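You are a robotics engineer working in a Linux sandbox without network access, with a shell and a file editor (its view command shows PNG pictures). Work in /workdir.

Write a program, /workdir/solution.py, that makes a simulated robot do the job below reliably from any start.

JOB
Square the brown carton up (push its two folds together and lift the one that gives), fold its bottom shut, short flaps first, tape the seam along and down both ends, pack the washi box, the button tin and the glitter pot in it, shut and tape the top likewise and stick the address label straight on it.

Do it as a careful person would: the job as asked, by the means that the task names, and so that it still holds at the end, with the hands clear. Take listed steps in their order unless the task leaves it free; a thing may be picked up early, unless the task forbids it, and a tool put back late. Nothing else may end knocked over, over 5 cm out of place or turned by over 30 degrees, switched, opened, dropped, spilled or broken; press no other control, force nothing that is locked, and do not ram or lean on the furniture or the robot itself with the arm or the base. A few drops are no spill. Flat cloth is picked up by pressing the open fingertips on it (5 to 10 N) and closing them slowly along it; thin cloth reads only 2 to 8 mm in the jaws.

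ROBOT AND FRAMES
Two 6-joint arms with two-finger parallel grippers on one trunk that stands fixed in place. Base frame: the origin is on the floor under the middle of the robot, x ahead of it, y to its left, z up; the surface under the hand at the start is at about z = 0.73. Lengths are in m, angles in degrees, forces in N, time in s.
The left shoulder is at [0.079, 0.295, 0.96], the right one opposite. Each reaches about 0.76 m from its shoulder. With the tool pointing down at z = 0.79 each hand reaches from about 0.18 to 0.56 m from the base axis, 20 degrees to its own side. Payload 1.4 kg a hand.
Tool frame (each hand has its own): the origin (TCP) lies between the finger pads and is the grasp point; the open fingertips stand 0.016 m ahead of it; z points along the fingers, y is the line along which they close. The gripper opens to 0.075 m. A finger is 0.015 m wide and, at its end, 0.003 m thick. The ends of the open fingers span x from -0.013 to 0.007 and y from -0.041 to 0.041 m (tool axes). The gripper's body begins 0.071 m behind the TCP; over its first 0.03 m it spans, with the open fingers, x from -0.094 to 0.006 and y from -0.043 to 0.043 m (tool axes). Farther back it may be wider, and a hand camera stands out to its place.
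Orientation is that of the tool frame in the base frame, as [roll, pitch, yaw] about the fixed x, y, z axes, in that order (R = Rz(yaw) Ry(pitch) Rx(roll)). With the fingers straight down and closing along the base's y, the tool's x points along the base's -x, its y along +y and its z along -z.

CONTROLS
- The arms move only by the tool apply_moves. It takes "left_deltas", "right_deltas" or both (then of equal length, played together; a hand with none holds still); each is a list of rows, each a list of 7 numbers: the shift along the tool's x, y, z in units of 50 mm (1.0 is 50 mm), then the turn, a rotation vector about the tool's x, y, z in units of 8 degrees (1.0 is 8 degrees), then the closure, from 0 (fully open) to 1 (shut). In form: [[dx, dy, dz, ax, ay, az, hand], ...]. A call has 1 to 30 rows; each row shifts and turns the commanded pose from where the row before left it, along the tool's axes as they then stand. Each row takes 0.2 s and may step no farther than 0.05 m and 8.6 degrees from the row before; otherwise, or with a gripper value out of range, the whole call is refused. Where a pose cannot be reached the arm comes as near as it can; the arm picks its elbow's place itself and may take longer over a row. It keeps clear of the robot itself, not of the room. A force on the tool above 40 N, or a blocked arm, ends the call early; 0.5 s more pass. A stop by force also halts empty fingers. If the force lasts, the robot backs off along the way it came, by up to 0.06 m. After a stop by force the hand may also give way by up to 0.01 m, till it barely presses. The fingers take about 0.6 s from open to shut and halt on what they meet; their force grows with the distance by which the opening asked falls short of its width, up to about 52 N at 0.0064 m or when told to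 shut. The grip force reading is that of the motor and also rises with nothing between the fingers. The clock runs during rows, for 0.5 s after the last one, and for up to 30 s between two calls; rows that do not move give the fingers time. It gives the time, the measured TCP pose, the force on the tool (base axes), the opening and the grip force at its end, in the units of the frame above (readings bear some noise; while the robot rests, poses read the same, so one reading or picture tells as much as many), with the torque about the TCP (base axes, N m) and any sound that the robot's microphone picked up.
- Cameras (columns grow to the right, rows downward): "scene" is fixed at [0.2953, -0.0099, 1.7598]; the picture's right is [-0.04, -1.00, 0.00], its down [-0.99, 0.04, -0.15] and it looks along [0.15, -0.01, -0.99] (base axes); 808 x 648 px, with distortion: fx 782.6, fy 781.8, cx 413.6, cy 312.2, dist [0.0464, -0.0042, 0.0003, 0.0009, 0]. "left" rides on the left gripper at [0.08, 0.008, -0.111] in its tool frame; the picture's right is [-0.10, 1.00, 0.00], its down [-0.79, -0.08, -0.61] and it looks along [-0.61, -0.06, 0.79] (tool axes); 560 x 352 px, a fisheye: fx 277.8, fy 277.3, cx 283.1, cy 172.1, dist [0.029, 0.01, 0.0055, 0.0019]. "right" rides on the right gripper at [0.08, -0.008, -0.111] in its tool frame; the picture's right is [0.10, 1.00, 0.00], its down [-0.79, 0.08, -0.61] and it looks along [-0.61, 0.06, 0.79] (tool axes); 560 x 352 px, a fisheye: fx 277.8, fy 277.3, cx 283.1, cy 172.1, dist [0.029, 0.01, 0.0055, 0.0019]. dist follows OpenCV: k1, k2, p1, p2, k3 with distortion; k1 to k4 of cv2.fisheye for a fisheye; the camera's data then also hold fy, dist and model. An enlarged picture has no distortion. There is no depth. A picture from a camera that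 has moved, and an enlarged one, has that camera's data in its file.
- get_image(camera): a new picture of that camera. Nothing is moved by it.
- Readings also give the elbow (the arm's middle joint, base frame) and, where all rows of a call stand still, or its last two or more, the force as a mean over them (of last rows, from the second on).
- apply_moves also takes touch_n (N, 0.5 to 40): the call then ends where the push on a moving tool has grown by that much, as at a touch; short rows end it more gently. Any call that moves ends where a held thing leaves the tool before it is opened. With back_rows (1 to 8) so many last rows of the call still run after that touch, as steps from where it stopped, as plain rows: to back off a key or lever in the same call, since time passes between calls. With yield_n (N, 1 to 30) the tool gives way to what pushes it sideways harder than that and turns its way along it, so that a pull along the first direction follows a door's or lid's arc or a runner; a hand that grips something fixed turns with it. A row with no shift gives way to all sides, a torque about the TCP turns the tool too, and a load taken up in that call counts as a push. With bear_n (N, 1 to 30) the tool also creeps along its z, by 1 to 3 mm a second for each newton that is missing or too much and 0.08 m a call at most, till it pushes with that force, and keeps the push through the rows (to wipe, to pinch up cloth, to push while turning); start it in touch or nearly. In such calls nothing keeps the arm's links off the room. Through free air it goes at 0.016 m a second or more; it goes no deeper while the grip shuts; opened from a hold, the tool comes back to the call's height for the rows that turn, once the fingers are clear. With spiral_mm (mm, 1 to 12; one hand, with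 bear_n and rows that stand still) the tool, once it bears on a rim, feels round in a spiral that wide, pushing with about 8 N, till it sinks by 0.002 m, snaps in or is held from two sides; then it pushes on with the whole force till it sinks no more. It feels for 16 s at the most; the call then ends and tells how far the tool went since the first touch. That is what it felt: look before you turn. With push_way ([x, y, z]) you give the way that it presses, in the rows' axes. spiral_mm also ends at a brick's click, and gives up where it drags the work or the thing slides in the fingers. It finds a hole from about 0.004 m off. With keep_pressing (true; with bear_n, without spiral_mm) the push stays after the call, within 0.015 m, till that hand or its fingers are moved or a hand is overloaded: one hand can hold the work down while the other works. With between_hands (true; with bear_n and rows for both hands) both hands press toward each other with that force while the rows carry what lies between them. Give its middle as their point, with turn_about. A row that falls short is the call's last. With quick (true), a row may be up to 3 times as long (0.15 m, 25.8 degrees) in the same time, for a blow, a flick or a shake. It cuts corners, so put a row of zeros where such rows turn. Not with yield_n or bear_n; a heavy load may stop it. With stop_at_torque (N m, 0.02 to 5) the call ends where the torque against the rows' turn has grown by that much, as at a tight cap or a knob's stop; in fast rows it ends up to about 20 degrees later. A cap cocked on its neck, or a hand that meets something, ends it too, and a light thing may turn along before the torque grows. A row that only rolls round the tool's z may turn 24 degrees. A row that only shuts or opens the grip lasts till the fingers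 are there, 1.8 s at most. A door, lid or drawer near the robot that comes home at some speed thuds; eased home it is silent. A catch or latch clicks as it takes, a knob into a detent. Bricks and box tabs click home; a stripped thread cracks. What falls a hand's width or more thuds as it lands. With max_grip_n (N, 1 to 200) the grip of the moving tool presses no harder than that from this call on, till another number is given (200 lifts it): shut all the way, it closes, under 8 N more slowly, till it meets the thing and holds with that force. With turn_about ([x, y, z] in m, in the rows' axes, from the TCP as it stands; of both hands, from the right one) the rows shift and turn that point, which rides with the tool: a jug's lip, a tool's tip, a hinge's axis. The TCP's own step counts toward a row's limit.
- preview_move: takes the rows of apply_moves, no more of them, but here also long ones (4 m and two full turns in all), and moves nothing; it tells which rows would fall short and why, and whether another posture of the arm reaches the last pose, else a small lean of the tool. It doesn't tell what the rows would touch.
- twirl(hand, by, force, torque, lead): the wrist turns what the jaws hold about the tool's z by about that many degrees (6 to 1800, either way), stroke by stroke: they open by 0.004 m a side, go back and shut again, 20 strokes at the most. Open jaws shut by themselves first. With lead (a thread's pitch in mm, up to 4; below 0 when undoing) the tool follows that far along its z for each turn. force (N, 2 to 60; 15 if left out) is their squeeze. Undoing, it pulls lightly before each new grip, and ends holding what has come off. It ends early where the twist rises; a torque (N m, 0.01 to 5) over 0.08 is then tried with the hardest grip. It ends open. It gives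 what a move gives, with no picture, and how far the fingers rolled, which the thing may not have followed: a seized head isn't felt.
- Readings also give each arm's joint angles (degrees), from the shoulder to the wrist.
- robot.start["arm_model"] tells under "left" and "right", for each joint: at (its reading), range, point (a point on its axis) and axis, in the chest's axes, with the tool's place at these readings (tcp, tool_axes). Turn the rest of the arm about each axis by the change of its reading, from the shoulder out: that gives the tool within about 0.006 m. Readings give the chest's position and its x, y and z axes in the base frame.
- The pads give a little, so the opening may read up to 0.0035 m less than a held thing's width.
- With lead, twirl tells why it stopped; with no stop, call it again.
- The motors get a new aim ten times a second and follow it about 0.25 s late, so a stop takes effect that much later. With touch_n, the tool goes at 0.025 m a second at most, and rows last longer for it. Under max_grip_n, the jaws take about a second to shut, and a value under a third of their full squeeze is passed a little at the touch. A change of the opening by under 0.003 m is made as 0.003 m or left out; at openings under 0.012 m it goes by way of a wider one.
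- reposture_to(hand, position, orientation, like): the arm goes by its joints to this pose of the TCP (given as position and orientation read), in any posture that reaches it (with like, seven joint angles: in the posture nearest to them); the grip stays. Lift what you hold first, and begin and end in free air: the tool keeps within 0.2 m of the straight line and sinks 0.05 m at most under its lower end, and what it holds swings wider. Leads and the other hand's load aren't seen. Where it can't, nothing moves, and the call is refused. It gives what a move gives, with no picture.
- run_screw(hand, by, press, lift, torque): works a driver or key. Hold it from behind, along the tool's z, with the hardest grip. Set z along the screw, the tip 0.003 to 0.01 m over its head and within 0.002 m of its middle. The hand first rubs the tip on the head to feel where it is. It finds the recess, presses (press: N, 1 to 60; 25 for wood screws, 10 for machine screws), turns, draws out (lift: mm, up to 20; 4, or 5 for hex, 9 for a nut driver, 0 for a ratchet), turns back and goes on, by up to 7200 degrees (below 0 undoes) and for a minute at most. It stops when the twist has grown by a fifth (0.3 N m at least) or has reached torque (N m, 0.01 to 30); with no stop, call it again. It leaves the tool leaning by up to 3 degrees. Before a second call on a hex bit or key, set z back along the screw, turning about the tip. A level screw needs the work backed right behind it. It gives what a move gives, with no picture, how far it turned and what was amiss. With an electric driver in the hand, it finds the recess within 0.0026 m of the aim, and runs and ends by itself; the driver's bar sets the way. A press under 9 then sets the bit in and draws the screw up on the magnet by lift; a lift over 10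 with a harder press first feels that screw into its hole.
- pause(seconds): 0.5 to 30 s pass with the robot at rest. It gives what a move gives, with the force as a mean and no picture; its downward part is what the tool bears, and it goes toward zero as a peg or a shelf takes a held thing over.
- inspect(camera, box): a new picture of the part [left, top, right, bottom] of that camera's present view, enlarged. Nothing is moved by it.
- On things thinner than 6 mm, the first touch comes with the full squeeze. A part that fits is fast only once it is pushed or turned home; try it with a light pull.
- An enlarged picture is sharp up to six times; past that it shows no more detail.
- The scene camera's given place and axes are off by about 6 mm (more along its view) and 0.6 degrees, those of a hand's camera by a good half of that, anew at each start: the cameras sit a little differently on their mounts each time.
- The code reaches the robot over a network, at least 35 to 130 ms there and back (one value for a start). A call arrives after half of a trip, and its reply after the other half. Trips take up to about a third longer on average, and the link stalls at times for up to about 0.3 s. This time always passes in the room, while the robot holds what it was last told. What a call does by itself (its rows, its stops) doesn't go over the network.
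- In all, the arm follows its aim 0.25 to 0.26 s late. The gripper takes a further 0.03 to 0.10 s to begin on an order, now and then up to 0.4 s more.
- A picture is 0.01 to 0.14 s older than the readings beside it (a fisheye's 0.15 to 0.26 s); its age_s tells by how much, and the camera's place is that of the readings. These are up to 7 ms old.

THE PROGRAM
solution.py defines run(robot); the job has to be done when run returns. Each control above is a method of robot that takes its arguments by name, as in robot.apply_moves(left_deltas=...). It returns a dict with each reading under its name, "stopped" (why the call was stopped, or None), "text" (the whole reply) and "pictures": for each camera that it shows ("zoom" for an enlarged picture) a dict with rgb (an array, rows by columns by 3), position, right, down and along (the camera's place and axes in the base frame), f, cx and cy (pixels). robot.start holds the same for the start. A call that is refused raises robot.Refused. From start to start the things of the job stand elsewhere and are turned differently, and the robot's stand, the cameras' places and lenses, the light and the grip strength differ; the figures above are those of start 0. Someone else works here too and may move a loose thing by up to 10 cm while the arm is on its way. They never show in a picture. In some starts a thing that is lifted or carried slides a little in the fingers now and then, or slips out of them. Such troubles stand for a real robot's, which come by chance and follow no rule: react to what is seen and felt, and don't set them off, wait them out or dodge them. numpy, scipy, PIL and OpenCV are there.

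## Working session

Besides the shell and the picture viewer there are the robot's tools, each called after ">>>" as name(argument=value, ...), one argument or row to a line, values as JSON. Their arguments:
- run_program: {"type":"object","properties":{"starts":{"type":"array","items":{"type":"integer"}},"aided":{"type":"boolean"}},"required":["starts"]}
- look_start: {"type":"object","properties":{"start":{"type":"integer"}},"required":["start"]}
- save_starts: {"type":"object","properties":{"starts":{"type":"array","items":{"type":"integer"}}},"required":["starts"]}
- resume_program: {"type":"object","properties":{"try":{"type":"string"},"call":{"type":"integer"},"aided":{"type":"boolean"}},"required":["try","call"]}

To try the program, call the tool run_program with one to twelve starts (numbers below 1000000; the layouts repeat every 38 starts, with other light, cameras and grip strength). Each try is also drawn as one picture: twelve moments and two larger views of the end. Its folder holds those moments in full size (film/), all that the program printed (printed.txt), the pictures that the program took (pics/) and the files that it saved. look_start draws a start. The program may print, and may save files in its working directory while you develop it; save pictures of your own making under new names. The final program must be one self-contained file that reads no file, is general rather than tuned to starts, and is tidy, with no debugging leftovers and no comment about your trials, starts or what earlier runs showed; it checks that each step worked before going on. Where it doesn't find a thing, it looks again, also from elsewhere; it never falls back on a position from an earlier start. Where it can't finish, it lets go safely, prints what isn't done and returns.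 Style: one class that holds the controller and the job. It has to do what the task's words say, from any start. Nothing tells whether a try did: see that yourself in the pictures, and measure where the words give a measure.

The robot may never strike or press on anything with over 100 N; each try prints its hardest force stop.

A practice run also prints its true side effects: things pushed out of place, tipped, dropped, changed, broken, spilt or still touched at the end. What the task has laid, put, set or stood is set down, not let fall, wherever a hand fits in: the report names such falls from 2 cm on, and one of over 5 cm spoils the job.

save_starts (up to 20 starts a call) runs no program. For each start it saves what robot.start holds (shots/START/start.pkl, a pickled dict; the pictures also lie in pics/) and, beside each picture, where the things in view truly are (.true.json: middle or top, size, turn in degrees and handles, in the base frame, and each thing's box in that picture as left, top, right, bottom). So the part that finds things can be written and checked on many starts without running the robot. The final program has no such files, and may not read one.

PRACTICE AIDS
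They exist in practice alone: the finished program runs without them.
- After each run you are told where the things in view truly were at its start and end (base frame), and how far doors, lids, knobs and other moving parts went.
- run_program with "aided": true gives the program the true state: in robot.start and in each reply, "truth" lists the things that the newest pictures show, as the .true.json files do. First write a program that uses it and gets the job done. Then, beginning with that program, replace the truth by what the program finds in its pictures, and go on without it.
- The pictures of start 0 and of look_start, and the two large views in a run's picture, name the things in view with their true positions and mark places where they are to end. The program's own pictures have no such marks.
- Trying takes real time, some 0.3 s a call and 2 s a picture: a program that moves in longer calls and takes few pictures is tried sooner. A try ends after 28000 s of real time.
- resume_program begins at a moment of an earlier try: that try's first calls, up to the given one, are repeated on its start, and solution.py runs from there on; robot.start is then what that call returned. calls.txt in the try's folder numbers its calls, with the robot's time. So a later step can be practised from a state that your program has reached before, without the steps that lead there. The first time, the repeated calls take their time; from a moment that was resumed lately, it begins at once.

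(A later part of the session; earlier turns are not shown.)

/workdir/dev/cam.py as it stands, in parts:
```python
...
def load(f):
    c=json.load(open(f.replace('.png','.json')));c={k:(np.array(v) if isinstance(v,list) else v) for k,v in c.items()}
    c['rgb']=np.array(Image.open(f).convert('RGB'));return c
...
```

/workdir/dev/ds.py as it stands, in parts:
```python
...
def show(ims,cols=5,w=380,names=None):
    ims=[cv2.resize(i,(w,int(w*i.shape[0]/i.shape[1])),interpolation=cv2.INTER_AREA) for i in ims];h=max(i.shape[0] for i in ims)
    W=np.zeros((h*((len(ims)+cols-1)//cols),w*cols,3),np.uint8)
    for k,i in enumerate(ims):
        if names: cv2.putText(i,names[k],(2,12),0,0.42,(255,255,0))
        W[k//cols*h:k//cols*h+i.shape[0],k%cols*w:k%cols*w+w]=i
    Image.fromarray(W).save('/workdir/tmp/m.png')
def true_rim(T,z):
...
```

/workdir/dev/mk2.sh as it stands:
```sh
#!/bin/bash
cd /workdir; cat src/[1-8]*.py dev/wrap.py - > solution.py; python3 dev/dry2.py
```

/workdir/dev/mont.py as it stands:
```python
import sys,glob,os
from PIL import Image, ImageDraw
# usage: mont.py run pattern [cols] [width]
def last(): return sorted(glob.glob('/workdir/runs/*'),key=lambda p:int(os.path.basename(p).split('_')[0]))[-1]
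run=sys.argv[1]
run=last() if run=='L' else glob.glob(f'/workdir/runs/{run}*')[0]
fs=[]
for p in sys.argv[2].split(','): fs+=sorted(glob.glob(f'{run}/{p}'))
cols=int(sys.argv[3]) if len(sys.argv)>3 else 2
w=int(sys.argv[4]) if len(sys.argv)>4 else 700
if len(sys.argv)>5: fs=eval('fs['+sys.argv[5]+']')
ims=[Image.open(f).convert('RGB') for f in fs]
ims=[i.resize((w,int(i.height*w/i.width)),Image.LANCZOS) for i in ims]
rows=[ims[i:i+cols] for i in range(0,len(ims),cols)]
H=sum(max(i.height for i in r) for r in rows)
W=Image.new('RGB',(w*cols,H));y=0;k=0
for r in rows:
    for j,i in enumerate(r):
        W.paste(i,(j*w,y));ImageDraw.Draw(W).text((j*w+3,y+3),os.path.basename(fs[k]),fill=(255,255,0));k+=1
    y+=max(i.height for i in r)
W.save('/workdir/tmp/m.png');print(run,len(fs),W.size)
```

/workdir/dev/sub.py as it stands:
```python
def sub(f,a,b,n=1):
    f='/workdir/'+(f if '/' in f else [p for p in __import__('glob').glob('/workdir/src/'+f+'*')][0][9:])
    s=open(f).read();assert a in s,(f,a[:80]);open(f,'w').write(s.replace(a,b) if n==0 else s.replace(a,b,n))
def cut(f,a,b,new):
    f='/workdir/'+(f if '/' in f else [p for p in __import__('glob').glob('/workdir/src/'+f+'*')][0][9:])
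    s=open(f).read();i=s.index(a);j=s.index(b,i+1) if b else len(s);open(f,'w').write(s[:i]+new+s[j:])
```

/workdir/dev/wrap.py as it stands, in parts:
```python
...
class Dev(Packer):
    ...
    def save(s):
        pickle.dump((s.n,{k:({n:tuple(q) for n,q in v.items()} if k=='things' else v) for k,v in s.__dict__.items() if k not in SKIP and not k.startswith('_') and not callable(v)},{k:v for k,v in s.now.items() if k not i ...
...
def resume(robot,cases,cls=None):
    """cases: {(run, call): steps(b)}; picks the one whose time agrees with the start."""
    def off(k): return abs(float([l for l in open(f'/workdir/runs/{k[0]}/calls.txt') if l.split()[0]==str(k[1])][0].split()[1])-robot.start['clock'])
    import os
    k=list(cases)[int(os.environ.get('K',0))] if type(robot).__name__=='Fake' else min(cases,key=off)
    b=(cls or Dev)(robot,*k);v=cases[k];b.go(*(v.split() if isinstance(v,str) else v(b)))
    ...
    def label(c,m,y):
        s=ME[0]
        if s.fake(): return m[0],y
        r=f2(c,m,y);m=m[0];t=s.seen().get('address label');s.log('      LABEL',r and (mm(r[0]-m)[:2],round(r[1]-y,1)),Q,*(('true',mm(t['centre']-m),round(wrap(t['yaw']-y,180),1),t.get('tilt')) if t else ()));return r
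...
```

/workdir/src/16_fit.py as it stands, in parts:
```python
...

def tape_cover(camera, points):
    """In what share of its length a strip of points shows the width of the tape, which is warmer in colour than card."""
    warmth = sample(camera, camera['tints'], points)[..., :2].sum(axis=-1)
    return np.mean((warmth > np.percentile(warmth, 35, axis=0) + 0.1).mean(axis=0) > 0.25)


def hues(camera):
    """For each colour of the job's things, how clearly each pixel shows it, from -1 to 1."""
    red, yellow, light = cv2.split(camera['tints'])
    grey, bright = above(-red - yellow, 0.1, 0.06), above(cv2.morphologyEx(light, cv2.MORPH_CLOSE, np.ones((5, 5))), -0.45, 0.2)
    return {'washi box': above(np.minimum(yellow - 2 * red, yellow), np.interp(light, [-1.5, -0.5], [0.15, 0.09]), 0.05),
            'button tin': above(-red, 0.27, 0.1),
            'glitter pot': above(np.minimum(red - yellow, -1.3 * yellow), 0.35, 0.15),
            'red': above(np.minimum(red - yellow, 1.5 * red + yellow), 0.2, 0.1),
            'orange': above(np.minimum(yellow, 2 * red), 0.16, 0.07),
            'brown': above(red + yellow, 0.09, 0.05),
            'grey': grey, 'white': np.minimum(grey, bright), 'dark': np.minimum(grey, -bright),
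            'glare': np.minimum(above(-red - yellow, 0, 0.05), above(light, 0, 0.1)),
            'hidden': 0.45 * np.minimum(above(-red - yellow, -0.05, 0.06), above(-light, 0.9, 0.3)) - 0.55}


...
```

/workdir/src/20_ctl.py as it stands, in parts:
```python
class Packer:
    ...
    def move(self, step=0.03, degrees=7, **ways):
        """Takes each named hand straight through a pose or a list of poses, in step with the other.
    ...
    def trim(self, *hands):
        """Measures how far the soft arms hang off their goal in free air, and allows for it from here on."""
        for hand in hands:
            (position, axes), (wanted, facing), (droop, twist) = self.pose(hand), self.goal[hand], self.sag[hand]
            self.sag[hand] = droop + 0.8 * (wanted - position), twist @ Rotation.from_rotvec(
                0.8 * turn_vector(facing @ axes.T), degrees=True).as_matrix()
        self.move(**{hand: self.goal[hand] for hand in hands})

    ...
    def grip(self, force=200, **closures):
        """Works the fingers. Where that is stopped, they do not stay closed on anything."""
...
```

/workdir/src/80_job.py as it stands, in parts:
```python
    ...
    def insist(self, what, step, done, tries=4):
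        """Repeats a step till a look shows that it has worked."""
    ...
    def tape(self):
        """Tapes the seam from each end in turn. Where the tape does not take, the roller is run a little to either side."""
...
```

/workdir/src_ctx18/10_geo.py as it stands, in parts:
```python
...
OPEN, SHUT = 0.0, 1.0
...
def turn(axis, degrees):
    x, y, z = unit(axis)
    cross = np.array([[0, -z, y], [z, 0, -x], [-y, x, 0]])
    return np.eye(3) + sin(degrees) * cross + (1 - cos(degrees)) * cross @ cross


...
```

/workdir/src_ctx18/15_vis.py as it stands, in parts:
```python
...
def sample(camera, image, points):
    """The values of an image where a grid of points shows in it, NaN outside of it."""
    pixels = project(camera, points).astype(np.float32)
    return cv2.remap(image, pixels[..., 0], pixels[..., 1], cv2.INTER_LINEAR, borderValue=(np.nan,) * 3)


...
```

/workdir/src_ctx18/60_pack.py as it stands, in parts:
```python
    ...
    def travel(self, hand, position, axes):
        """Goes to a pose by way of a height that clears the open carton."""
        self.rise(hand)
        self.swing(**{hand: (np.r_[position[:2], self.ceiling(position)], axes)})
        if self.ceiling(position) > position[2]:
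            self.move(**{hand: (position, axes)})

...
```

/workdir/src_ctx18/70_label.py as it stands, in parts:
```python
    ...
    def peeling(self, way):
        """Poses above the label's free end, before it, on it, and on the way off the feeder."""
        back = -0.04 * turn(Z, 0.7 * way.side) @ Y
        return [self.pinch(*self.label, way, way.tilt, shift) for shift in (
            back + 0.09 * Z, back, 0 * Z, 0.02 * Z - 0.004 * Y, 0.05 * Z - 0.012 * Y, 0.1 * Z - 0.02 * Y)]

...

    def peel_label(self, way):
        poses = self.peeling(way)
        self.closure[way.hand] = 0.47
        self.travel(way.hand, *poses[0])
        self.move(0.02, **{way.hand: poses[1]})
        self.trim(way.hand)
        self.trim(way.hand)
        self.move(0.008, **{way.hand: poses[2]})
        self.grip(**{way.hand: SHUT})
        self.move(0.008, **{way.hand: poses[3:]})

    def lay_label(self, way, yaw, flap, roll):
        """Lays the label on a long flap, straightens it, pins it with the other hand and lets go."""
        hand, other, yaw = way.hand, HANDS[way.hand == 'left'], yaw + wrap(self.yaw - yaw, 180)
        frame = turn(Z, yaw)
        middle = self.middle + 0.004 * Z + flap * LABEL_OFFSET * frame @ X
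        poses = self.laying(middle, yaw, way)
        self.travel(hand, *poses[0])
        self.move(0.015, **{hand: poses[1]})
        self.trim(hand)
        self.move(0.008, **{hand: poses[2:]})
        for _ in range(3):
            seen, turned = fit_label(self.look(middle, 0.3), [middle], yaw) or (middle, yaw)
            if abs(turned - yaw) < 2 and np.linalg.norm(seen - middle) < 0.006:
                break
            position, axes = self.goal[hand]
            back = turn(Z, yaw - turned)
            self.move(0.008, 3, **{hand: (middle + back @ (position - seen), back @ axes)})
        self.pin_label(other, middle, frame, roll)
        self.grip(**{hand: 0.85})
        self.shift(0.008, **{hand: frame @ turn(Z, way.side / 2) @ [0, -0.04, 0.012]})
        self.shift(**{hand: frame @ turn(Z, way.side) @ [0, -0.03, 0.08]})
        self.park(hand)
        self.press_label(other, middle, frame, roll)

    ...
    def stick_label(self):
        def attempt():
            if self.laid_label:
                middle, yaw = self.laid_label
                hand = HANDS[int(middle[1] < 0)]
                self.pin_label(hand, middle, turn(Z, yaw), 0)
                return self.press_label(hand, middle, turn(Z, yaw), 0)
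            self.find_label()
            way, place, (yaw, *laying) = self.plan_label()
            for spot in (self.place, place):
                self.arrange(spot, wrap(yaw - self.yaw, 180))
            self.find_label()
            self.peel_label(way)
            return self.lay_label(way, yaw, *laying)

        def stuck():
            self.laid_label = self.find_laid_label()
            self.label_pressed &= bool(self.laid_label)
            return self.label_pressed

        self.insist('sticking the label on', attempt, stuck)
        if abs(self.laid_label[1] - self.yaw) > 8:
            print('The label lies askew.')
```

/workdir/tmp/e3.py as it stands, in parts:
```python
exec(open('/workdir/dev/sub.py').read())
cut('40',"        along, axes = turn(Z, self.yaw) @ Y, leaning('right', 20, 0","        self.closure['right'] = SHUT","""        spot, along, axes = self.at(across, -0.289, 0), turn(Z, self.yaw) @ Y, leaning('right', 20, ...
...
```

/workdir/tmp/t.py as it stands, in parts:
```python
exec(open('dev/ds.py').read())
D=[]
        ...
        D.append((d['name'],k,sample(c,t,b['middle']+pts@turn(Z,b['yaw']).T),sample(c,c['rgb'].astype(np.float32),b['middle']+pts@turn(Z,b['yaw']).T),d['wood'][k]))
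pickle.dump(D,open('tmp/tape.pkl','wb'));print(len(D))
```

```bash
cd /workdir; cat > tmp/t2.py <<'EOF'
exec(open('dev/ds.py').read())
D=pickle.load(open('tmp/tape.pkl','rb'))
def cov(w,th): return np.mean((w > np.percentile(w, 35, axis=0) + th).mean(axis=0) > 0.25)
def level(w): return np.percentile(w,75,axis=0)-np.percentile(w,35,axis=0)
F={'warm':lambda t,w:t[...,0]+t[...,1],'rg':lambda t,w:t[...,0],'hue':lambda t,w:t[...,0]-0.5*t[...,1],'rg+l':lambda t,w:t[...,0]+0.15*t[...,2]}
for k in('scene','right'):
    S=[d for d in D if d[1]==k]
    S.sort(key=lambda d:np.percentile(level(F['warm'](d[2],0)),8))
    ims=[]
    for d in S[:24]:
        row=[np.nan_to_num(d[3]).astype(np.uint8)]
        for n,g in(('warm',600),('rg',1200),('hue',1500),('rg+l',1200)):
            w=F[n](d[2],0);w=np.nan_to_num(w-np.percentile(w,35,axis=0));row.append(np.repeat(np.clip(60+g*w,0,255)[...,None],3,2).astype(np.uint8))
        ims.append(np.vstack(row))
    if k=='scene': A=ims
    else: B=ims
    for n in F: print(k,n,np.round(np.sort([np.percentile(level(F[n](d[2],0)),8) for d in S])*1000).astype(int)[:45])
W=np.zeros((620,24*80,3),np.uint8)
for r,ims in enumerate((A,B)):
    for i,m in enumerate(ims): W[r*310:r*310+305,i*80:i*80+m.shape[1]]=m
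Image.fromarray(W).save('tmp/m.png')
EOF
python3 tmp/t2.py
```

```text
scene warm [  3   5   5   5   5   5   5   6   9   9  10  10  11  11  11  12  12  12  12  13  15  16  20  57  64  70  74  75  83  99 113 127 132 132 134 152 152 153 157 163 169 172 181 194 195]
scene rg [  2   3   3   3   3   4   4   4   5   6   6   7   7   7   7   7   7   8   8   9   9  44  51  75  77  81  81  82  83  91  93  95  98  99  99 101 102 104 105 108 108 108 109 113 118]
scene hue [ 3  3  4  4  4  4  4  4  4  5  5  5  5  6  6  6  7  7  7  8  8  8  8  8  8  8  8  9  9  9 12 14 17 21 22 23 24 24 27 28 28 28 29 30 30]
scene rg+l [  4   4   4   6   6   6   7   7   7   8   8   8  10  10  10  10  11  11  11  12  13  62  68  85  86  88  90  92  92  93  98  98  99 103 104 104 105 105 106 109 110 110 111 114 115]
right warm [  5   8   8   8  10  10  11  11  14  14  15  16  17  19  20  21  22  25  27  29  32 180 184 188 191 191 194 195 196 200 200 200 203 205 205 206 210 210 211 212 212 212 212 213 216]
right rg [  3   3   5   5   6   6   7   7   7   8   9   9  10  10  10  11  11  11  12  14  20 103 107 110 111 111 111 111 112 114 114 115 115 115 115 116 117 117 117 117 118 118 118 119 120]
right hue [ 3  4  5  5  6  6  6  6  7  7  7  7  8  8  8  8  8  8  8  9  9  9  9  9  9  9 10 10 10 10 10 10 11 11 11 11 11 11 11 11 12 12 12 12 12]
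right rg+l [  4   5   6   6   6   6   7   7   7   8   9   9  10  10  10  12  12  13  13  20  40 101 102 102 103 104 105 105 105 107 107 107 108 108 108 109 109 109 110 110 110 111 111 111 111]
```

```bash
cd /workdir; cat > tmp/e.py <<'EOF'
exec(open('dev/sub.py').read())
cut('16','def tape_cover','def hues','''def tape_cover(camera, points):
    """In what share of its length a strip of points shows the width of the tape, which is redder than card."""
    redness = sample(camera, camera['tints'], points) @ [1, 0, 0.08]
    return np.mean((redness > np.percentile(redness, 35, axis=0) + 0.04).mean(axis=0) > 0.25)


''')
EOF
python3 tmp/e.py; for r in runs/09[5-9]* runs/1*; do grep -q "peel_labe:gr" $r/log.txt 2>/dev/null && { echo -n "${r:5} "; sed 's/\[ */[/g; s/  */ /g' $r/log.txt | grep -B1 -E "label plan" | tail -2 | awk '/label plan/{printf "%s %s %s %s ",$3,$4,$5,$6} /err/{printf "%s %s | ",$7,$8}'; sed 's/\[ */[/g; s/  */ /g' $r/log.txt | grep -A1 -B1 "peel_labe:gr" | grep peel| awk '{printf "e%s %s %s F%s o%s ; ",$9,$10,$11,$18,$20}'; echo; }; done; ls runs/112_start162/pics | grep png | tail -12 | tr '\n' ' '; python3 dev/mont.py 112_start162 "pics/784*png,pics/796*png,pics/818*png" 3 600
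```

```text
097_start66 [-2 -9 | right -70 0 20 e[-4 -3 -2] F-2] o40 ; e[-8 -2 18] F10] o0 ; e[-5 -2 -6] F-3] o0 ; 
105_start104 [2 0 | right -70 0 20 e[-4 -1 0] F4] o40 ; e[-8 1 19] F10] o0 ; e[-3 0 -5] F-2] o0 ; 
105_start109 [-2 3 | left 50 0 60 e[-4 0 -3] F-1] o40 ; e[-7 -8 22] F14] o0 ; e[2 -4 2] F0] o0 ; 
105_start79 [-2 5 | left 40 0 50 e[-2 1 -3] F-2] o40 ; e[-8 -7 21] F11] o0 ; e[2 -3 1] F0] o0 ; 
106_start115 [1 -1 | right -40 0 20 e[-3 -2 -2] F-2] o40 ; e[-3 -1 9] F3] o0 ; e[-1 -1 -4] F-3] o0 ; 
106_start116 [1 -3 | left 0 0 20 e[2 1 6] F3] o40 ; e[3 1 10] F4] o0 ; e[4 -2 1] F-3] o0 ; 
106_start119 [2 -4 | left 0 0 20 e[-1 4 0] F-3] o40 ; e[2 4 13] F3] o0 ; e[3 2 -1] F-3] o0 ; 
106_start134 [2 -9 | left 0 0 20 e[-2 -1 -2] F-3] o40 ; e[-2 -2 1] F0] o0 ; e[2 -1 -3] F-2] o0 ; 
106_start138 [-3 1 | right -60 0 20 e[-3 -1 2] F4] o40 ; e[-4 1 16] F6] o0 ; e[0 0 -5] F-4] o0 ; 
106_start141 [-6 -12 | left 70 0 30 e[-1 1 3] F-4] o40 ; e[-3 0 10] F1] o0 ; e[2 -1 5] F0] o0 ; 
106_start143 [-7 0 | left 20 0 20 e[-3 -3 1] F3] o40 ; e[-1 -5 11] F4] o0 ; e[2 -2 0] F-4] o0 ; 
106_start149 [-4 0 | right -90 8 20 e[-4 -3 -4] F-4] o40 ; e[-8 -2 13] F5] o0 ; e[-2 -1 1] F0] o0 ; 
112_start159 [2 0 | right 0 0 20 e[0 2 10] F3] o40 ; e[1 3 11] F3] o0 ; e[3 4 4] F-2] o0 ; 
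112_start160 [-2 9 | left -10 0 20 e[2 -1 8] F3] o40 ; e[1 -2 4] F3] o0 ; e[3 -1 4] F-3] o0 ; 
112_start162 [-5 4 | left -30 0 20 e[-5 4 -1] F-2] o40 ; e[-4 4 3] F0] o5 ; e[2 -10 -41] F-19] o3 ; 
112_start164 [1 -5 | left 0 0 20 e[-3 -1 3] F2] o40 ; e[-1 -1 2] F1] o0 ; e[3 -1 -5] F-2] o0 ; 
112_start165 [-1 3 | left 0 0 20 e[-2 2 3] F3] o40 ; e[0 2 5] F3] o0 ; e[1 -1 -1] F-2] o0 ; 
112_start166 [2 2 | left 0 0 20 e[0 2 5] F3] o40 ; e[2 1 8] F3] o0 ; e[2 0 -2] F-4] o0 ; 
112_start167 [-2 6 | left 0 0 20 e[1 1 5] F3] o40 ; e[0 0 3] F3] o0 ; e[2 -1 1] F-2] o0 ; 
783_zoom.png 784_zoom.png 796_zoom.png 798_zoom.png 817_zoom.png 818_zoom.png 821_right.png 823_zoom.png 831_zoom.png 835_right.png 840_right.png 855_right.png /workdir/runs/112_start162 3 (1800, 481)
```

View /workdir/tmp/m.png

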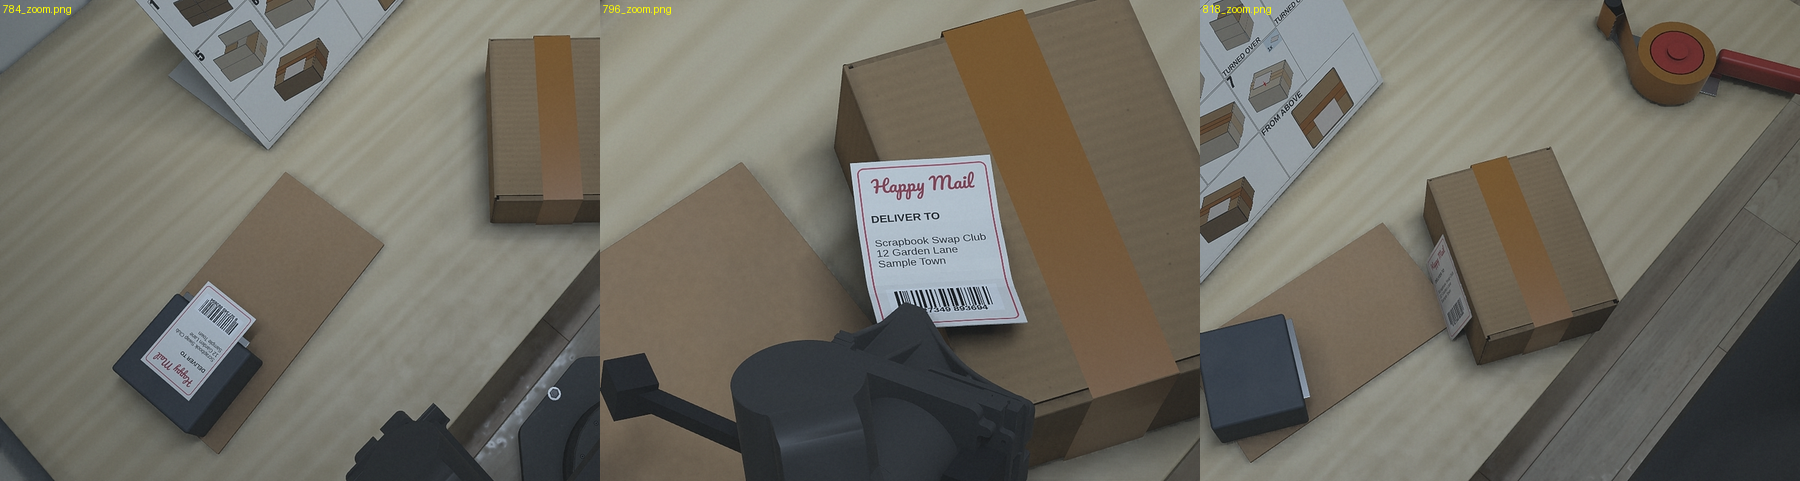

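```bash
cd /workdir; python3 - <<'EOF'
import json
for t in json.load(open('shots/0/pics/000_scene.true.json'))['things']:
    if 'label' in t['name']: print({k:v for k,v in t.items() if k!='box'})
EOF
ls; ls notes* 2>/dev/null
```

```text
{'name': 'address label', 'centre': [0.546, 0.285, 0.811], 'size': [0.076, 0.114, 0.0], 'yaw': -52.0, 'tilt': 0, 'foot_top_z': [0.81, 0.812]}
{'name': 'label feeder', 'centre': [0.566, 0.301, 0.773], 'size': [0.12, 0.118, 0.075], 'yaw': -52.0, 'tilt': 0, 'foot_top_z': [0.736, 0.811]}
__pycache__
data
dev
pics
runs
shots
solution.py
src
src_ctx16
src_ctx17
src_ctx18
src_ctx9
start0
tmp
```

```bash
cd /workdir; sed -n '/^def fit_held_carton/,/^def /p' src/16_fit.py; cat src/50_tape.py | sed -n '1,185p'
```

```text
def fit_held_carton(camera, middle, yaw, level):
    """Rim and yaw of the shut carton under a hand, which may have shifted it a little."""
    def model(x, y, yaw):
        return panels(camera['position'], np.array([x, y, level - WALL / 2]), turn(Z, yaw), 90, (90,) * 4, 90 * (level == UPRIGHT))

    starts = [(*(middle + turn(Z, yaw) @ [sway, 0, 0])[:2], yaw) for sway in np.arange(-0.02, 0.025, 0.004)]
    x, y, yaw = climb(card_scorer(camera, 2, [cuboid(middle, yaw, (0, 0, 0))], model), starts, (0.002, 0.002, 1))
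    return np.array([x, y, middle[2]]), yaw


def carton_block(middle, yaw, shear, flaps):

    # The tape gun

    def gun_grasp(self, gun, hold, up=0, back=0):
        """The pose that holds the lying gun by its handle. hold gives the tool's axes in those of the gun."""
        return gun.handle + turn(Z, gun.yaw) @ (GUN_GRIP - back * X) + up * Z, turn(Z, gun.yaw) @ hold

    def best_hold(self, *places, back=0):
        """A hold with which the right hand reaches the gun at each of these places, or None."""
        def worth(hold):
            poses = [self.gun_grasp(place, hold, up, back) for place in places for up in (0, 0.08)]
            return min(min(margin('right', *pose), 500 * clearance(*pose, self.others()), 8) for pose in poses)

        leans = (25, 10, 35, -5, -20, -33, -45)[:7 if back else 5]
        hold = max((turn(Y, -lean) @ turn(Z, roll) @ DOWN for roll in (0, 180) for lean in leans), key=worth)
        return hold if worth(hold) > 0 else None

    def gun_lies_at(self, place):
        return (np.linalg.norm(self.gun.handle - place.handle) < 0.03 and abs(wrap(self.gun.yaw - place.yaw)) < 12
                and self.gun.stance == place.stance)

    def grip_gun(self, hold, back=0, force=200):
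        """Closes the fingers on the gun's handle, so far back from the usual spot."""
        expected = self.gun
        self.closure['right'] = OPEN
        self.travel('right', *self.gun_grasp(expected, hold, 0.08, back))
        self.trim('right')
        seen = fit_gun(self.glance('right'), expected)
        self.gun = seen or expected
        if not (seen and self.gun_lies_at(expected)):
            raise InterruptedError('the tape gun is not where it was')
        self.gun_home = self.gun_home or seen
        self.move(0.015, right=[self.gun_grasp(seen, hold, up, back) for up in (0.05, self.gun_rest.handle[2] - seen.handle[2])])
        self.grip(force, right=SHUT)
        if abs(self.now['right_opening'] - HANDLE_WIDTH) > 0.006:
            self.grip(right=OPEN)
            raise InterruptedError('the fingers missed the handle of the tape gun')

    def take_gun(self, hold):
        self.grip_gun(hold)
        self.hold, self.load['right'] = hold, (hold.T @ (GUN_MIDDLE - GUN_GRIP), GUN_WEIGHT * Z)
        self.shift(0.015, right=0.05 * Z)

    def skim(self, pose):
        """Carries the gun to a pose by the arm's joints, low over the table and without swinging out to the left."""
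        outline = (GUN_OUTLINE - GUN_GRIP) @ self.hold
        way = [tool_pose('right', angles) for angles in np.linspace(*(joints('right', *end)[0] for end in (self.goal['right'], pose)), 7)]
        bounds = np.array([(0, position[1] + (outline @ axes[1]).max(), position[2] + (outline @ axes[2]).min()) for position, axes in way])
        wanted = np.linspace(bounds[0], bounds[-1], 7)
        wanted[1:-1, 1] = np.minimum(bounds[1:-1, 1], wanted[:, 1].max() - 0.015)
        self.sag['right'] = 0 * Z, np.eye(3)
        self.move(0.045, 8, right=[(position + shift, axes) for (position, axes), shift in zip(way, wanted - bounds)][1:])

    def lay_gun(self, place):
        self.pivot['right'] = FINGERTIP * Z
        self.skim(self.gun_grasp(place, self.hold, 0.045))
        self.trim('right')
        self.move(0.008, right=self.gun_grasp(place, self.hold, 0.005))
        self.load['right'] = 0 * Z, 0 * Z
        self.move(0.004, 2, right=self.gun_grasp(place, self.hold))
        self.grip(right=OPEN)
        self.gun, self.hold = place, None
        self.shift(right=0.12 * Z)

    def turn_gun_over(self, hold):
        """Lifts the gun loosely by the end of its handle till it hangs, and lowers it onto its other side."""
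        def propped(nose, angle, up=0):
            return self.gun_grasp(self.gun_rest, other, 0.25 * sin(angle) + up, 0.27 * cos(angle) - nose)

        other = CARRYING_HOLD if hold[0, 0] > 0 else TAPING_HOLD
        self.grip_gun(hold, HANDLE_END, 15)
        position, axes = self.goal['right']
        inward = flat(BASE['right'] - position)
        self.move(0.012, right=(position + 0.29 * Z + inward * max(1 - 0.4 / np.linalg.norm(inward), 0), axes))
        self.swing(right=propped(0.05, 90, 0.04))
        self.wait(2)
        self.move(0.01, right=[propped(*stage) for stage in ((0.05, 90), (0.05, 70), (0.05, 50), (0.07, 35), (0.14, 15), (0.205, 0))])
        self.grip(right=OPEN)
        self.gun = self.gun_rest
        self.lift(0.12, 'right')

    def draw_gun(self):
        """Presses on the gun's roll, and tips the gun over where it stands on edge or else draws it into reach."""
        roll, plate = gun_point(self.gun, GUN_ROLL), -gun_axes(self.gun)[:, 2]
        if abs(plate[2]) < 0.5:
            by = 0.08 * plate * (1 if roll[0] + 0.15 * plate[0] > self.edge and distance(roll + 0.12 * plate, self.things['leaflet']) else -1)
            self.drag('right', roll + ROLL_RADIUS * Z, by, 0, 5)
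        else:
            by = np.array([max(0.36 - self.gun.handle[0], self.edge + 0.08 - roll[0]), -0.6 - self.gun.handle[1], 0])
            self.drag('right', roll + 0.025 * Z, by, 0, 16)
        self.gun = self.gun._replace(handle=self.gun.handle + by)

    def bring_gun(self, place):
        """Sees to it that the gun lies at a place, the right way up."""
        def carry():
            if self.gun.stance == 'flat' and (hold := self.best_hold(self.gun, place)) is not None:
                self.take_gun(hold)
                self.lay_gun(place)
            elif self.gun.stance == 'flipped' and (hold := self.best_hold(self.gun, back=HANDLE_END)) is not None:
                self.turn_gun_over(hold)
            else:
                self.draw_gun()

        def there():
            self.find_gun()
            return self.gun_lies_at(place)

        if not there():
            self.insist('moving the tape gun', carry, there, 10)

    def roller_at(self, across, along, up):
        """The tool pose that puts the middle of the hanging gun's roller at a point by the seam."""
        gun = turn(Z, self.yaw) @ turn(X, 20) @ axes_from(-X, -Z)
        return self.at(across, along, up) + gun @ (GUN_GRIP - ROLLER), gun @ TAPING_HOLD

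    def hold_down(self):
        """Presses both long flaps shut under the open left fingers, and looks how far the carton has swayed."""
        axes = slanting('left', 48, -1, self.yaw) @ turn(Z, 180)
        self.closure['left'] = OPEN
        self.swing(left=tip(self.at(0, 0.07, 0.1), axes), right=PARKED['right'])
        self.move(left=tip(self.at(0, 0.07, 0.06), axes))
        self.trim('left')
        self.move(0.008, left=tip(self.at(0, 0.07, 0.03), axes))
        for force in (20, 25, 30):
            self.move(0.008, left=(*tip(self.at(0, 0.07, 0), axes), -force * Z))
            if self.now['left_contact_force'][2] > 19:
                break
        self.middle, self.yaw = fit_held_carton(self.look(self.middle, 0.45), self.middle, self.yaw, self.level)

    def roller_reading(self):
        """Where the roller is read to be, from the middle of the carton's rim."""
        return (self.tip_of('right') - self.middle) @ turn(Z, self.yaw)

    def roll(self, along, up, inward=0, down=0, step=0.005):
        """Takes the roller to a point, pushing with these forces, and steers it back toward its track."""
        push = inward * turn(Z, self.yaw) @ Y - down * Z
        self.move(step, right=(*self.roller_at(self.track + self.steer, along, up), push))
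        self.steer += 0.4 * (self.track - self.roller_reading()[0]) * (inward > 0)

    def roll_up_end(self):
        """Rolls up the carton's end and over its edge. Returns where along the seam the roller met the end."""
        end = -HALF_LENGTH - ROLLER_RADIUS
        self.skim(self.roller_at(0, end - 0.05, TABLE + 0.05 - self.level))
        self.move(right=self.roller_at(self.track, end - 0.035, -0.058))
        self.trim('right')
        self.steer = -0.003
        self.roll(end, -0.058, 12, step=0.008)
        self.roll(end, -0.024, 12)
        end = self.roller_reading()[1] - 0.011
        for up in np.arange(-0.014, 0.025, 0.006):
            self.roll(end, up, 9)
            if self.roller_reading()[1] > end + 0.028:
                return end
        raise InterruptedError('the roller did not get over the edge')

    def roll_along_seam(self, end):
        """Presses the roller onto the seam, rolls it back nearly to the edge and then on past the middle."""
        self.steer = 0.007
        self.roll(end + 0.035, self.roller_reading()[2], step=0.012)
        self.roll(end + 0.035, ROLLER_RADIUS - 0.004, 3, 12, 0.008)
        top = np.clip(self.roller_reading()[2], 0, 0.02) - 0.004
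        for along in np.arange(0.027, 0.005, -0.005):
            if self.roller_reading()[1] > end + 0.03:
                self.roll(end + along, top, 3, 12)
        for along in np.linspace(end + 0.06, 0.025, 4):
            self.steer -= 0.003
            self.roll(along, top, 3, 12, 0.007)
            if self.lag('right')[2] < -0.012:
                raise InterruptedError('the roller ran off the carton')

    def tape_half(self):
        """Rolls tape up the right end of the carton and along the seam past the middle, then tears it off."""
        self.hold_down()
        self.take_gun(TAPING_HOLD)
        self.pivot['right'] = TAPING_HOLD.T @ (ROLLER - GUN_GRIP)
        self.roll_along_seam(self.roll_up_end())
        self.move(0.015, right=[(*self.roller_at(0, 0.02, 0.04), 0 * Z), self.roller_at(0, -0.02, 0.1)])
        self.move(right=[self.roller_at(0, -HALF_LENGTH - aside, up) for aside, up in (
            (-0.06, 0.045), (0.03, 0.045), (0.062, 0), (0.062, TABLE + 0.05 - self.level))])
        self.lay_gun(self.gun_rest)
        self.lift(0.1, 'left')

    def taped_share(self, camera, start, end):
        """How much of a stretch shows tape. It is measured from the carton's right edge: down the end below zero, else along the seam."""
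        way = np.arange(start, end, 0.002)
```

```bash
cd /workdir; sed -n '/^def hues/,$p' src/16_fit.py
```

```text
def hues(camera):
    """For each colour of the job's things, how clearly each pixel shows it, from -1 to 1."""
    red, yellow, light = cv2.split(camera['tints'])
    grey, bright = above(-red - yellow, 0.1, 0.06), above(cv2.morphologyEx(light, cv2.MORPH_CLOSE, np.ones((5, 5))), -0.45, 0.2)
    return {'washi box': above(np.minimum(yellow - 2 * red, yellow), np.interp(light, [-1.5, -0.5], [0.15, 0.09]), 0.05),
            'button tin': above(-red, 0.27, 0.1),
            'glitter pot': above(np.minimum(red - yellow, -1.3 * yellow), 0.35, 0.15),
            'red': above(np.minimum(red - yellow, 1.5 * red + yellow), 0.2, 0.1),
            'orange': above(np.minimum(yellow, 2 * red), 0.16, 0.07),
            'brown': above(red + yellow, 0.09, 0.05),
            'grey': grey, 'white': np.minimum(grey, bright), 'dark': np.minimum(grey, -bright),
            'glare': np.minimum(above(-red - yellow, 0, 0.05), above(light, 0, 0.1)),
            'hidden': 0.45 * np.minimum(above(-red - yellow, -0.05, 0.06), above(-light, 0.9, 0.3)) - 0.55}


def spots(camera, gain, width, near, reach):
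    """The few points, level with a point and within reach of it, round which the gain is highest."""
    points, count = near + grid(*[np.arange(-reach, reach, 0.004)] * 2, 0), int(width / 0.004)
    mean = ndimage.gaussian_filter(np.nan_to_num(sample(camera, gain, points), nan=-1), count / 3, mode='constant', cval=-1)
    peaks = mean == ndimage.maximum_filter(mean, count)
    return points[peaks][np.argsort(-mean[peaks])[:4]]


def fit_solids(camera, gains, model, starts, strides):
    """The values at which each of a model's parts best covers its gain, and the mean gain under them."""
    def score(values):
        image = render(camera, model(*values))
        return sum(np.vdot(gain, image == number) for number, gain in enumerate(gains, 1))

    values = climb(score, [climb(score, starts, strides)], np.array(strides) / 3)
    return values, score(values) / (np.count_nonzero(render(camera, model(*values))) + 50)


def fit_thing(camera, name, near, reach, inside=False):
    """One of the goods as a block, or None where the picture does not show it within reach of a point.

    Print and glare leave holes in its colour, which are filled. Inside the dark carton less of it needs to show."""
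    def model(x, y, yaw=0):
        top = np.array([x, y, near[2]])
        return [cylinder(top, size[0] / 2, size[2]) if rounded else cuboid(top, yaw, size)]

    size, seen = GOODS[name], hues(camera)
    rounded = size[0] == size[1]
    if inside and not rounded:
        seen[name] = np.maximum(seen[name], seen['glare'])
    radius = int(0.4 * size[1] * camera['f'] / np.linalg.norm(camera['position'] - near))
    filled = cv2.morphologyEx(seen[name], cv2.MORPH_CLOSE, cv2.getStructuringElement(cv2.MORPH_ELLIPSE, (2 * radius + 1,) * 2))
    for outline in cv2.findContours(np.uint8((filled > 0) * (not inside)), cv2.RETR_EXTERNAL, cv2.CHAIN_APPROX_SIMPLE)[0]:
        filled = np.maximum(filled, cv2.fillConvexPoly(-np.ones_like(filled), cv2.convexHull(outline), 0.7))
    gain = np.max([filled, 0.45 * seen['white'] - 0.55, seen['hidden']], axis=0)
    spot = spots(camera, filled, size[0], near - size[2] / 2 * Z, reach)[0]
    starts = [(*spot[:2], yaw)[:3 - rounded] for yaw in range(-90, 90, 15)]
    (x, y, *yaw), share = fit_solids(camera, [gain], model, starts, (0.008, 0.008, 10)[:3 - rounded])
    coloured = np.vdot(seen[name] > 0, render(camera, model(x, y, *yaw)).astype(float)) > 80
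    return Block(np.array([x, y, near[2]]), sum(yaw), size) if share > (-0.4 if inside else 0.3) and coloured else None


def feeder_parts(middle, yaw):
    """The mat, the feeder and the label on it as blocks, given the middle of the label."""
    return [Block(np.r_[middle[:2], z] + ahead * turn(Z, yaw) @ Y, yaw, size) for ahead, z, size in (
        (-0.072, MAT, (0.17, 0.32, 0)), (0.026, LABEL_HEIGHT, (0.12, 0.118, 0.075)), (0, LABEL_HEIGHT, LABEL))]


def fit_feeder(camera, near):
    """Middle and yaw of the label on its feeder, or None."""
    def model(x, y, yaw):
        return [cuboid(*part) for part in feeder_parts((x, y), yaw)]

    seen, scale = hues(camera), camera['f'] / np.linalg.norm(camera['position'] - near)
    beside_dark = ndimage.maximum_filter(ndimage.minimum_filter(seen['dark'], int(0.008 * scale)), int(0.11 * scale))
    places = near, *spots(camera, np.minimum(seen['white'], beside_dark), 0.09, near, 0.27)
    (x, y, yaw), share = fit_solids(camera, [0.5 * seen['brown'], seen['dark'], 1.5 * seen['white']], model,
                                    [(x, y, yaw) for x, y, _ in places for yaw in range(-180, 180, 12)], (0.01, 0.01, 6))
    white = np.vdot(seen['white'], render(camera, model(x, y, yaw)) == 3) / (LABEL[0] * LABEL[1] * scale**2)
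    return (np.array([x, y, LABEL_HEIGHT]), yaw) if share > 0.33 and white > 0.2 else None


def fit_label(camera, places, yaw):
    """Middle and yaw of the label on the carton, or None. It is sought round the places where it should be."""
    seen, height = hues(camera), places[0][2]
    starts = [(*(place + shift)[:2], yaw + by) for place in places for shift in (0, *0.02 * CIRCLE[::3]) for by in (-12, 0, 12)]
    (x, y, yaw), share = fit_solids(camera, [np.maximum(seen['white'], seen['hidden'])],
                                    lambda x, y, yaw: [cuboid([x, y, height], yaw, LABEL)], starts, (0.006, 0.006, 5))
    return (np.array([x, y, height]), yaw) if share > 0.25 else None


def gun_at(x, y, yaw, stance='flat'):
    return Gun(np.array([x, y, TABLE + STANCES[stance][2]]), wrap(yaw), stance)


def gun_axes(gun):
    return turn(Z, gun.yaw) @ turn(Y, STANCES[gun.stance][1]) @ turn(X, STANCES[gun.stance][0])


def gun_point(gun, point):
    return gun.handle + gun_axes(gun) @ point


def gun_parts(gun, eye):
    """The space round the gun's handle, its roller, roll, hub and handle, and the plate where it faces the eye."""
    axes = gun_axes(gun)
    side = np.sign((eye - gun.handle) @ axes[:, 2])
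    parts = [cuboid(0.017 * Z, 0, (0.15, 0.06, 0.034)), cylinder(ROLLER + 0.024 * Z, ROLLER_RADIUS, 0.048),
             cylinder(GUN_ROLL + 0.024 * Z, ROLL_RADIUS, 0.048), cylinder(GUN_ROLL + 0.024 * side * Z, 0.037, 0),
             cuboid(0.017 * Z, 0, (0.125, HANDLE_WIDTH, 0.034)), GUN_PLATE]
    return [gun.handle + part @ axes.T for part in parts[:5 + (side < 0)]]


def fit_gun(camera, expected):
    """The resting tape gun, or None. It is sought where it is expected and wherever its colours show."""
    def fit(stance):
        starts = [(*(expected.handle + shift)[:2], expected.yaw + by) for shift in (0, *0.02 * CIRCLE[::3]) for by in (-8, 0, 8)]
        anchors = (GUN_ROLL + 0.035 * Y, 0 * Y) if stance == 'flipped' else (GUN_ROLL, GUN_ROLL + 0.03 * X)
        starts += [(*(spot - gun_axes(gun_at(0, 0, yaw, stance)) @ anchor)[:2], yaw)
                   for spot, anchor, yaw in product(coloured, anchors, range(0, 360, 8))]
        values, share = fit_solids(camera, gains, lambda *trial: gun_parts(gun_at(*trial, stance), camera['position']), starts, (0.01, 0.01, 5))
        image = render(camera, gun_parts(gun_at(*values, stance), camera['position']))
        roll, handle = (np.count_nonzero((image == number) & (gains[number - 1] > 0)) > 60 for number in (3, 5))
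        unmoved = stance == expected.stance and np.linalg.norm(values[:2] - expected.handle[:2]) < 0.03
        shown = handle and (roll or unmoved and np.count_nonzero(image == 3) < 200)
        return shown * share * np.count_nonzero(image), *values, stance

    seen = hues(camera)
    coloured = spots(camera, np.maximum(seen['orange'], seen['red']), 0.08, expected.handle + 0.02 * Z, 0.5)
    orange, red = (np.maximum(seen[hue], seen['hidden']) for hue in ('orange', 'red'))
    gains = [-0.5 * np.maximum(red, 0), 0.2 * np.maximum(orange, seen['grey']), 0.7 * np.maximum(orange, red - 1),
             0.5 * np.maximum(red, orange - 1), red, 0.3 * seen['grey'] - 0.1]
    score, *values = max(map(fit, STANCES))
    return gun_at(*values) if score > 400 else None


def fit_fingers(camera, position, axes):
    """The shift, across the line of sight, from where the shut fingers are read to be to where they show."""
    across = np.array([camera['right'], camera['down']])
    window = render(camera, [position + FINGERTIP * axes[:, 2] + 0.035 * CIRCLE[:, :2] @ across])
    starts = grid(*[np.arange(-0.024, 0.025, 0.008)] * 2, 0).reshape(-1, 3)[:, :2]
    return fit_solids(camera, [hues(camera)['grey'] * window], lambda *shift: [position + FINGERS @ axes.T + shift @ across],
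                      starts, (0.004, 0.004))[0] @ across
```

```bash
cd /workdir; cat > tmp/e.py <<'EOF'
exec(open('dev/sub.py').read())
sub('16',"    return (np.array([x, y, height]), yaw) if share > 0.25 else None","""    middle = np.array([x, y, height])
    return (middle, yaw) if share > 0.25 and np.linalg.norm(places - middle, axis=1).min() < 0.05 else None""")
cut('70','    def peel_label','    def lay_label','''    def peel_label(self, way, deeper):
        """Pinches the label's free end and lifts it off; less deeply where the fingers catch the feeder's lip with it."""
        def poses(by):
            return [(position + by * turn(Z, self.label[1]) @ Y, axes) for position, axes in self.peeling(way)]

        hand = way.hand
        self.closure[hand] = 0.47
        self.travel(hand, *poses(0)[0])
        self.move(0.02, **{hand: poses(0)[1]})
        self.trim(hand)
        self.trim(hand)
        for by in deeper - 0.005 * np.arange(7):
            self.move(0.008, **{hand: poses(by)[2]})
            self.grip(**{hand: SHUT})
            if self.now[hand + '_opening'] < 0.0012:
                return self.move(0.008, **{hand: poses(by)[3:]})
            self.grip(**{hand: 0.7})
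        raise InterruptedError('the fingers did not get the label alone')

''')
sub('70',"self.peel_label(way)","self.peel_label(way, next(depths))")
sub('70',"        self.insist('sticking the label on'","        depths = iter((-0.001, 0.008, 0.016, 0.008))\n        self.insist('sticking the label on'")
EOF
python3 tmp/e.py; grep -n "label plan" -B6 runs/112_start162/log.txt | cut -c1-100 | head;  grep -n "label plan" -A22 runs/112_start162/log.txt | grep -E "inspect|carton|label"; cat > tmp/m.py <<'EOF'
def run(robot):
    resume(robot,{('112_start170',333):'find_carton turn_carton_over',('112_start162',713):'stick_label'})
EOF
export OMP_NUM_THREADS=1; K=1 dev/mk2.sh < tmp/m.py
```

```text
1066-713 pause 0.5
1067-714 get_image right
1068-      taped True [1.0, 1.0, 1.0] 0
1069-715 1298 park:sw r [  10 -592 1036] e [ 2  3 -4] [1 0 2] F [ 0 -3  2] o 75 m 32 
1070-716 inspect scene [0, 179, 551, 648]
1071-      label [569 354] 6 0.69 err [-5  4  0] 0.6
1072:      label plan left -30 0 20 -1 [ 442 -150] [226.  -1.  70.]
1072:      label plan left -30 0 20 -1 [ 442 -150] [226.  -1.  70.]
1089-724 inspect scene [304, 98, 756, 482]
1090-      carton T [ 442 -140] 43 90 [90 90 90 90] err [2 2] 0.6
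1091-725 inspect scene [0, 179, 551, 648]
1092-      label [569 354] 6 0.69 err [-5  4  0] 0.6
label left -30 0 20 -1 [ 442 -150] [226.  -1.  70.]
dry ok 47 calls 92 s
```

>>> resume_program(
  try="112_start170",
  call=333,
  aided=true,
)

```text
start 170: the program ran to its end; ended at 678 s after 12 calls; force stops 0; side effects: none; picture: runs/129_start170/film.png
truly, at the start (base frame, m): brown carton middle [0.516, -0.13, 0.732], turned -99.0 degrees; washi box middle [0.482, 0.313, 0.75], turned -162.0 degrees; brown carton inside top [0.475, -0.123, 0.813], turned -99.0 degrees; button tin middle [0.554, 0.25, 0.752], turned -149.0 degrees; glitter pot middle [0.47, 0.218, 0.761], turned -159.0 degrees; address label middle [0.553, 0.124, 0.811], turned -159.0 degrees; brown carton left bottom flap middle [0.437, -0.087, 0.738], turned to 0.0 degrees (shut 90.0, open 0.0); brown carton front bottom flap middle [0.429, -0.116, 0.732], turned to 0.0 degrees (shut 90.0, open 0.0); card mat middle [0.528, 0.192, 0.733], turned -159.0 degrees; brown carton back bottom flap middle [0.403, -0.273, 0.741], turned to 0.0 degrees (shut 90.0, open 0.0); label feeder middle [0.562, 0.1, 0.773], turned -159.0 degrees; brown carton left wall middle [0.521, -0.1, 0.738], turned to 2.0 degrees (shut 90.0, open 0.0); brown carton back wall middle [0.49, -0.288, 0.741], turned to 178.0 degrees (shut 90.0, open 0.0); brown carton left top flap middle [0.605, -0.114, 0.738], turned to 0.0 degrees (shut 90.0, open 0.0); brown carton front top flap middle [0.604, -0.144, 0.732], turned to 0.0 degrees (shut 90.0, open 0.0); brown carton back top flap middle [0.578, -0.302, 0.741], turned to 0.0 degrees (shut 90.0, open 0.0)
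truly, at the end (base frame, m): brown carton middle [0.338, -0.345, 0.78], turned 92.0 degrees; washi box middle [0.482, 0.314, 0.75], turned -162.0 degrees; brown carton inside top [0.42, -0.343, 0.738], turned 92.0 degrees; button tin middle [0.554, 0.25, 0.752], turned -149.0 degrees; glitter pot middle [0.47, 0.218, 0.761], turned -159.0 degrees; address label middle [0.554, 0.126, 0.811], turned -159.0 degrees; card mat middle [0.528, 0.192, 0.733], turned -159.0 degrees; brown carton front top flap middle [0.335, -0.346, 0.869], turned to -4.1 degrees (shut 90.0, open 0.0); label feeder middle [0.563, 0.101, 0.773], turned -159.0 degrees
truly, parts that move: brown carton left bottom flap turns from 90 (shut) to 0 (open) degrees: 0 at the start, 0 to 90 on the way, 90 at the end; brown carton front bottom flap turns from 90 (shut) to 0 (open) degrees: 0 at the start, 0 to 90.3 on the way, 90.3 at the end; brown carton back bottom flap turns from 90 (shut) to 0 (open) degrees: 0 at the start, 0 to 90.3 on the way, 90.3 at the end; brown carton left wall turns from 90 (shut) to 0 (open) degrees: 2 at the start, 2 to 89.3 on the way, 89.3 at the end; brown carton back wall turns from 90 (shut) to 0 (open) degrees: 178 at the start, 90.7 to 178 on the way, 90.7 at the end; brown carton left top flap turns from 90 (shut) to 0 (open) degrees: 0 at the start, 0 to 0.7 on the way, 0.7 at the end; brown carton front top flap turns from 90 (shut) to 0 (open) degrees: 0 at the start, -4.1 to 0 on the way, -4.1 at the end; brown carton back top flap turns from 90 (shut) to 0 (open) degrees: 0 at the start, 0 to 5.2 on the way, 5.2 at the end
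```

>>> resume_program(
  try="112_start162",
  call=713,
  aided=true,
)

```text
start 162: the program ran to its end; ended at 1400 s after 44 calls; force stops 0; side effects: none; picture: runs/130_start162/film.png
truly, at the start (base frame, m): brown carton middle [0.505, -0.022, 0.732], turned -95.0 degrees; washi box middle [0.593, 0.149, 0.75], turned 2.0 degrees; brown carton inside top [0.463, -0.018, 0.813], turned -95.0 degrees; button tin middle [0.54, 0.229, 0.752], turned 15.0 degrees; glitter pot middle [0.63, 0.238, 0.761], turned 5.0 degrees; address label middle [0.574, 0.35, 0.811], turned 5.0 degrees; brown carton front bottom flap middle [0.417, -0.014, 0.732], turned to 0.0 degrees (shut 90.0, open 0.0); brown carton back bottom flap middle [0.402, -0.173, 0.741], turned to 0.0 degrees (shut 90.0, open 0.0); brown carton left bottom flap middle [0.423, 0.016, 0.738], turned to 0.0 degrees (shut 90.0, open 0.0); brown carton back wall middle [0.49, -0.181, 0.741], turned to 178.0 degrees (shut 90.0, open 0.0); brown carton left wall middle [0.508, 0.008, 0.738], turned to 2.0 degrees (shut 90.0, open 0.0); brown carton left top flap middle [0.592, 0.0, 0.738], turned to 0.0 degrees (shut 90.0, open 0.0); brown carton front top flap middle [0.593, -0.03, 0.732], turned to 0.0 degrees (shut 90.0, open 0.0); brown carton back top flap middle [0.579, -0.189, 0.741], turned to 0.0 degrees (shut 90.0, open 0.0); label feeder middle [0.572, 0.376, 0.773], turned 5.0 degrees
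truly, at the end (base frame, m): brown carton middle [0.502, -0.087, 0.78], turned -48.0 degrees; washi box middle [0.443, -0.107, 0.751], turned 131.0 degrees; brown carton inside top [0.442, -0.142, 0.738], turned -48.0 degrees; address label middle [0.467, -0.12, 0.83], turned -139.0 degrees; label feeder middle [0.572, 0.376, 0.773], turned 5.0 degrees; card mat middle [0.581, 0.278, 0.733], turned 5.0 degrees
truly, parts that move: brown carton front bottom flap turns from 90 (shut) to 0 (open) degrees: 0 at the start, -2.5 to 90.3 on the way, 90 at the end; brown carton back bottom flap turns from 90 (shut) to 0 (open) degrees: 0 at the start, -14.9 to 90.3 on the way, 90 at the end; brown carton left bottom flap turns from 90 (shut) to 0 (open) degrees: 0 at the start, 0 to 123.9 on the way, 89.7 at the end; brown carton back wall turns from 90 (shut) to 0 (open) degrees: 178 at the start, 45 to 178 on the way, 90.2 at the end; brown carton left wall turns from 90 (shut) to 0 (open) degrees: 2 at the start, 2 to 135 on the way, 89.8 at the end; brown carton left top flap turns from 90 (shut) to 0 (open) degrees: 0 at the start, 0 to 110.9 on the way, 90 at the end; brown carton front top flap turns from 90 (shut) to 0 (open) degrees: 0 at the start, -7.4 to 90.3 on the way, 90.2 at the end; brown carton back top flap turns from 90 (shut) to 0 (open) degrees: 0 at the start, -17.9 to 90.3 on the way, 90.2 at the end
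```

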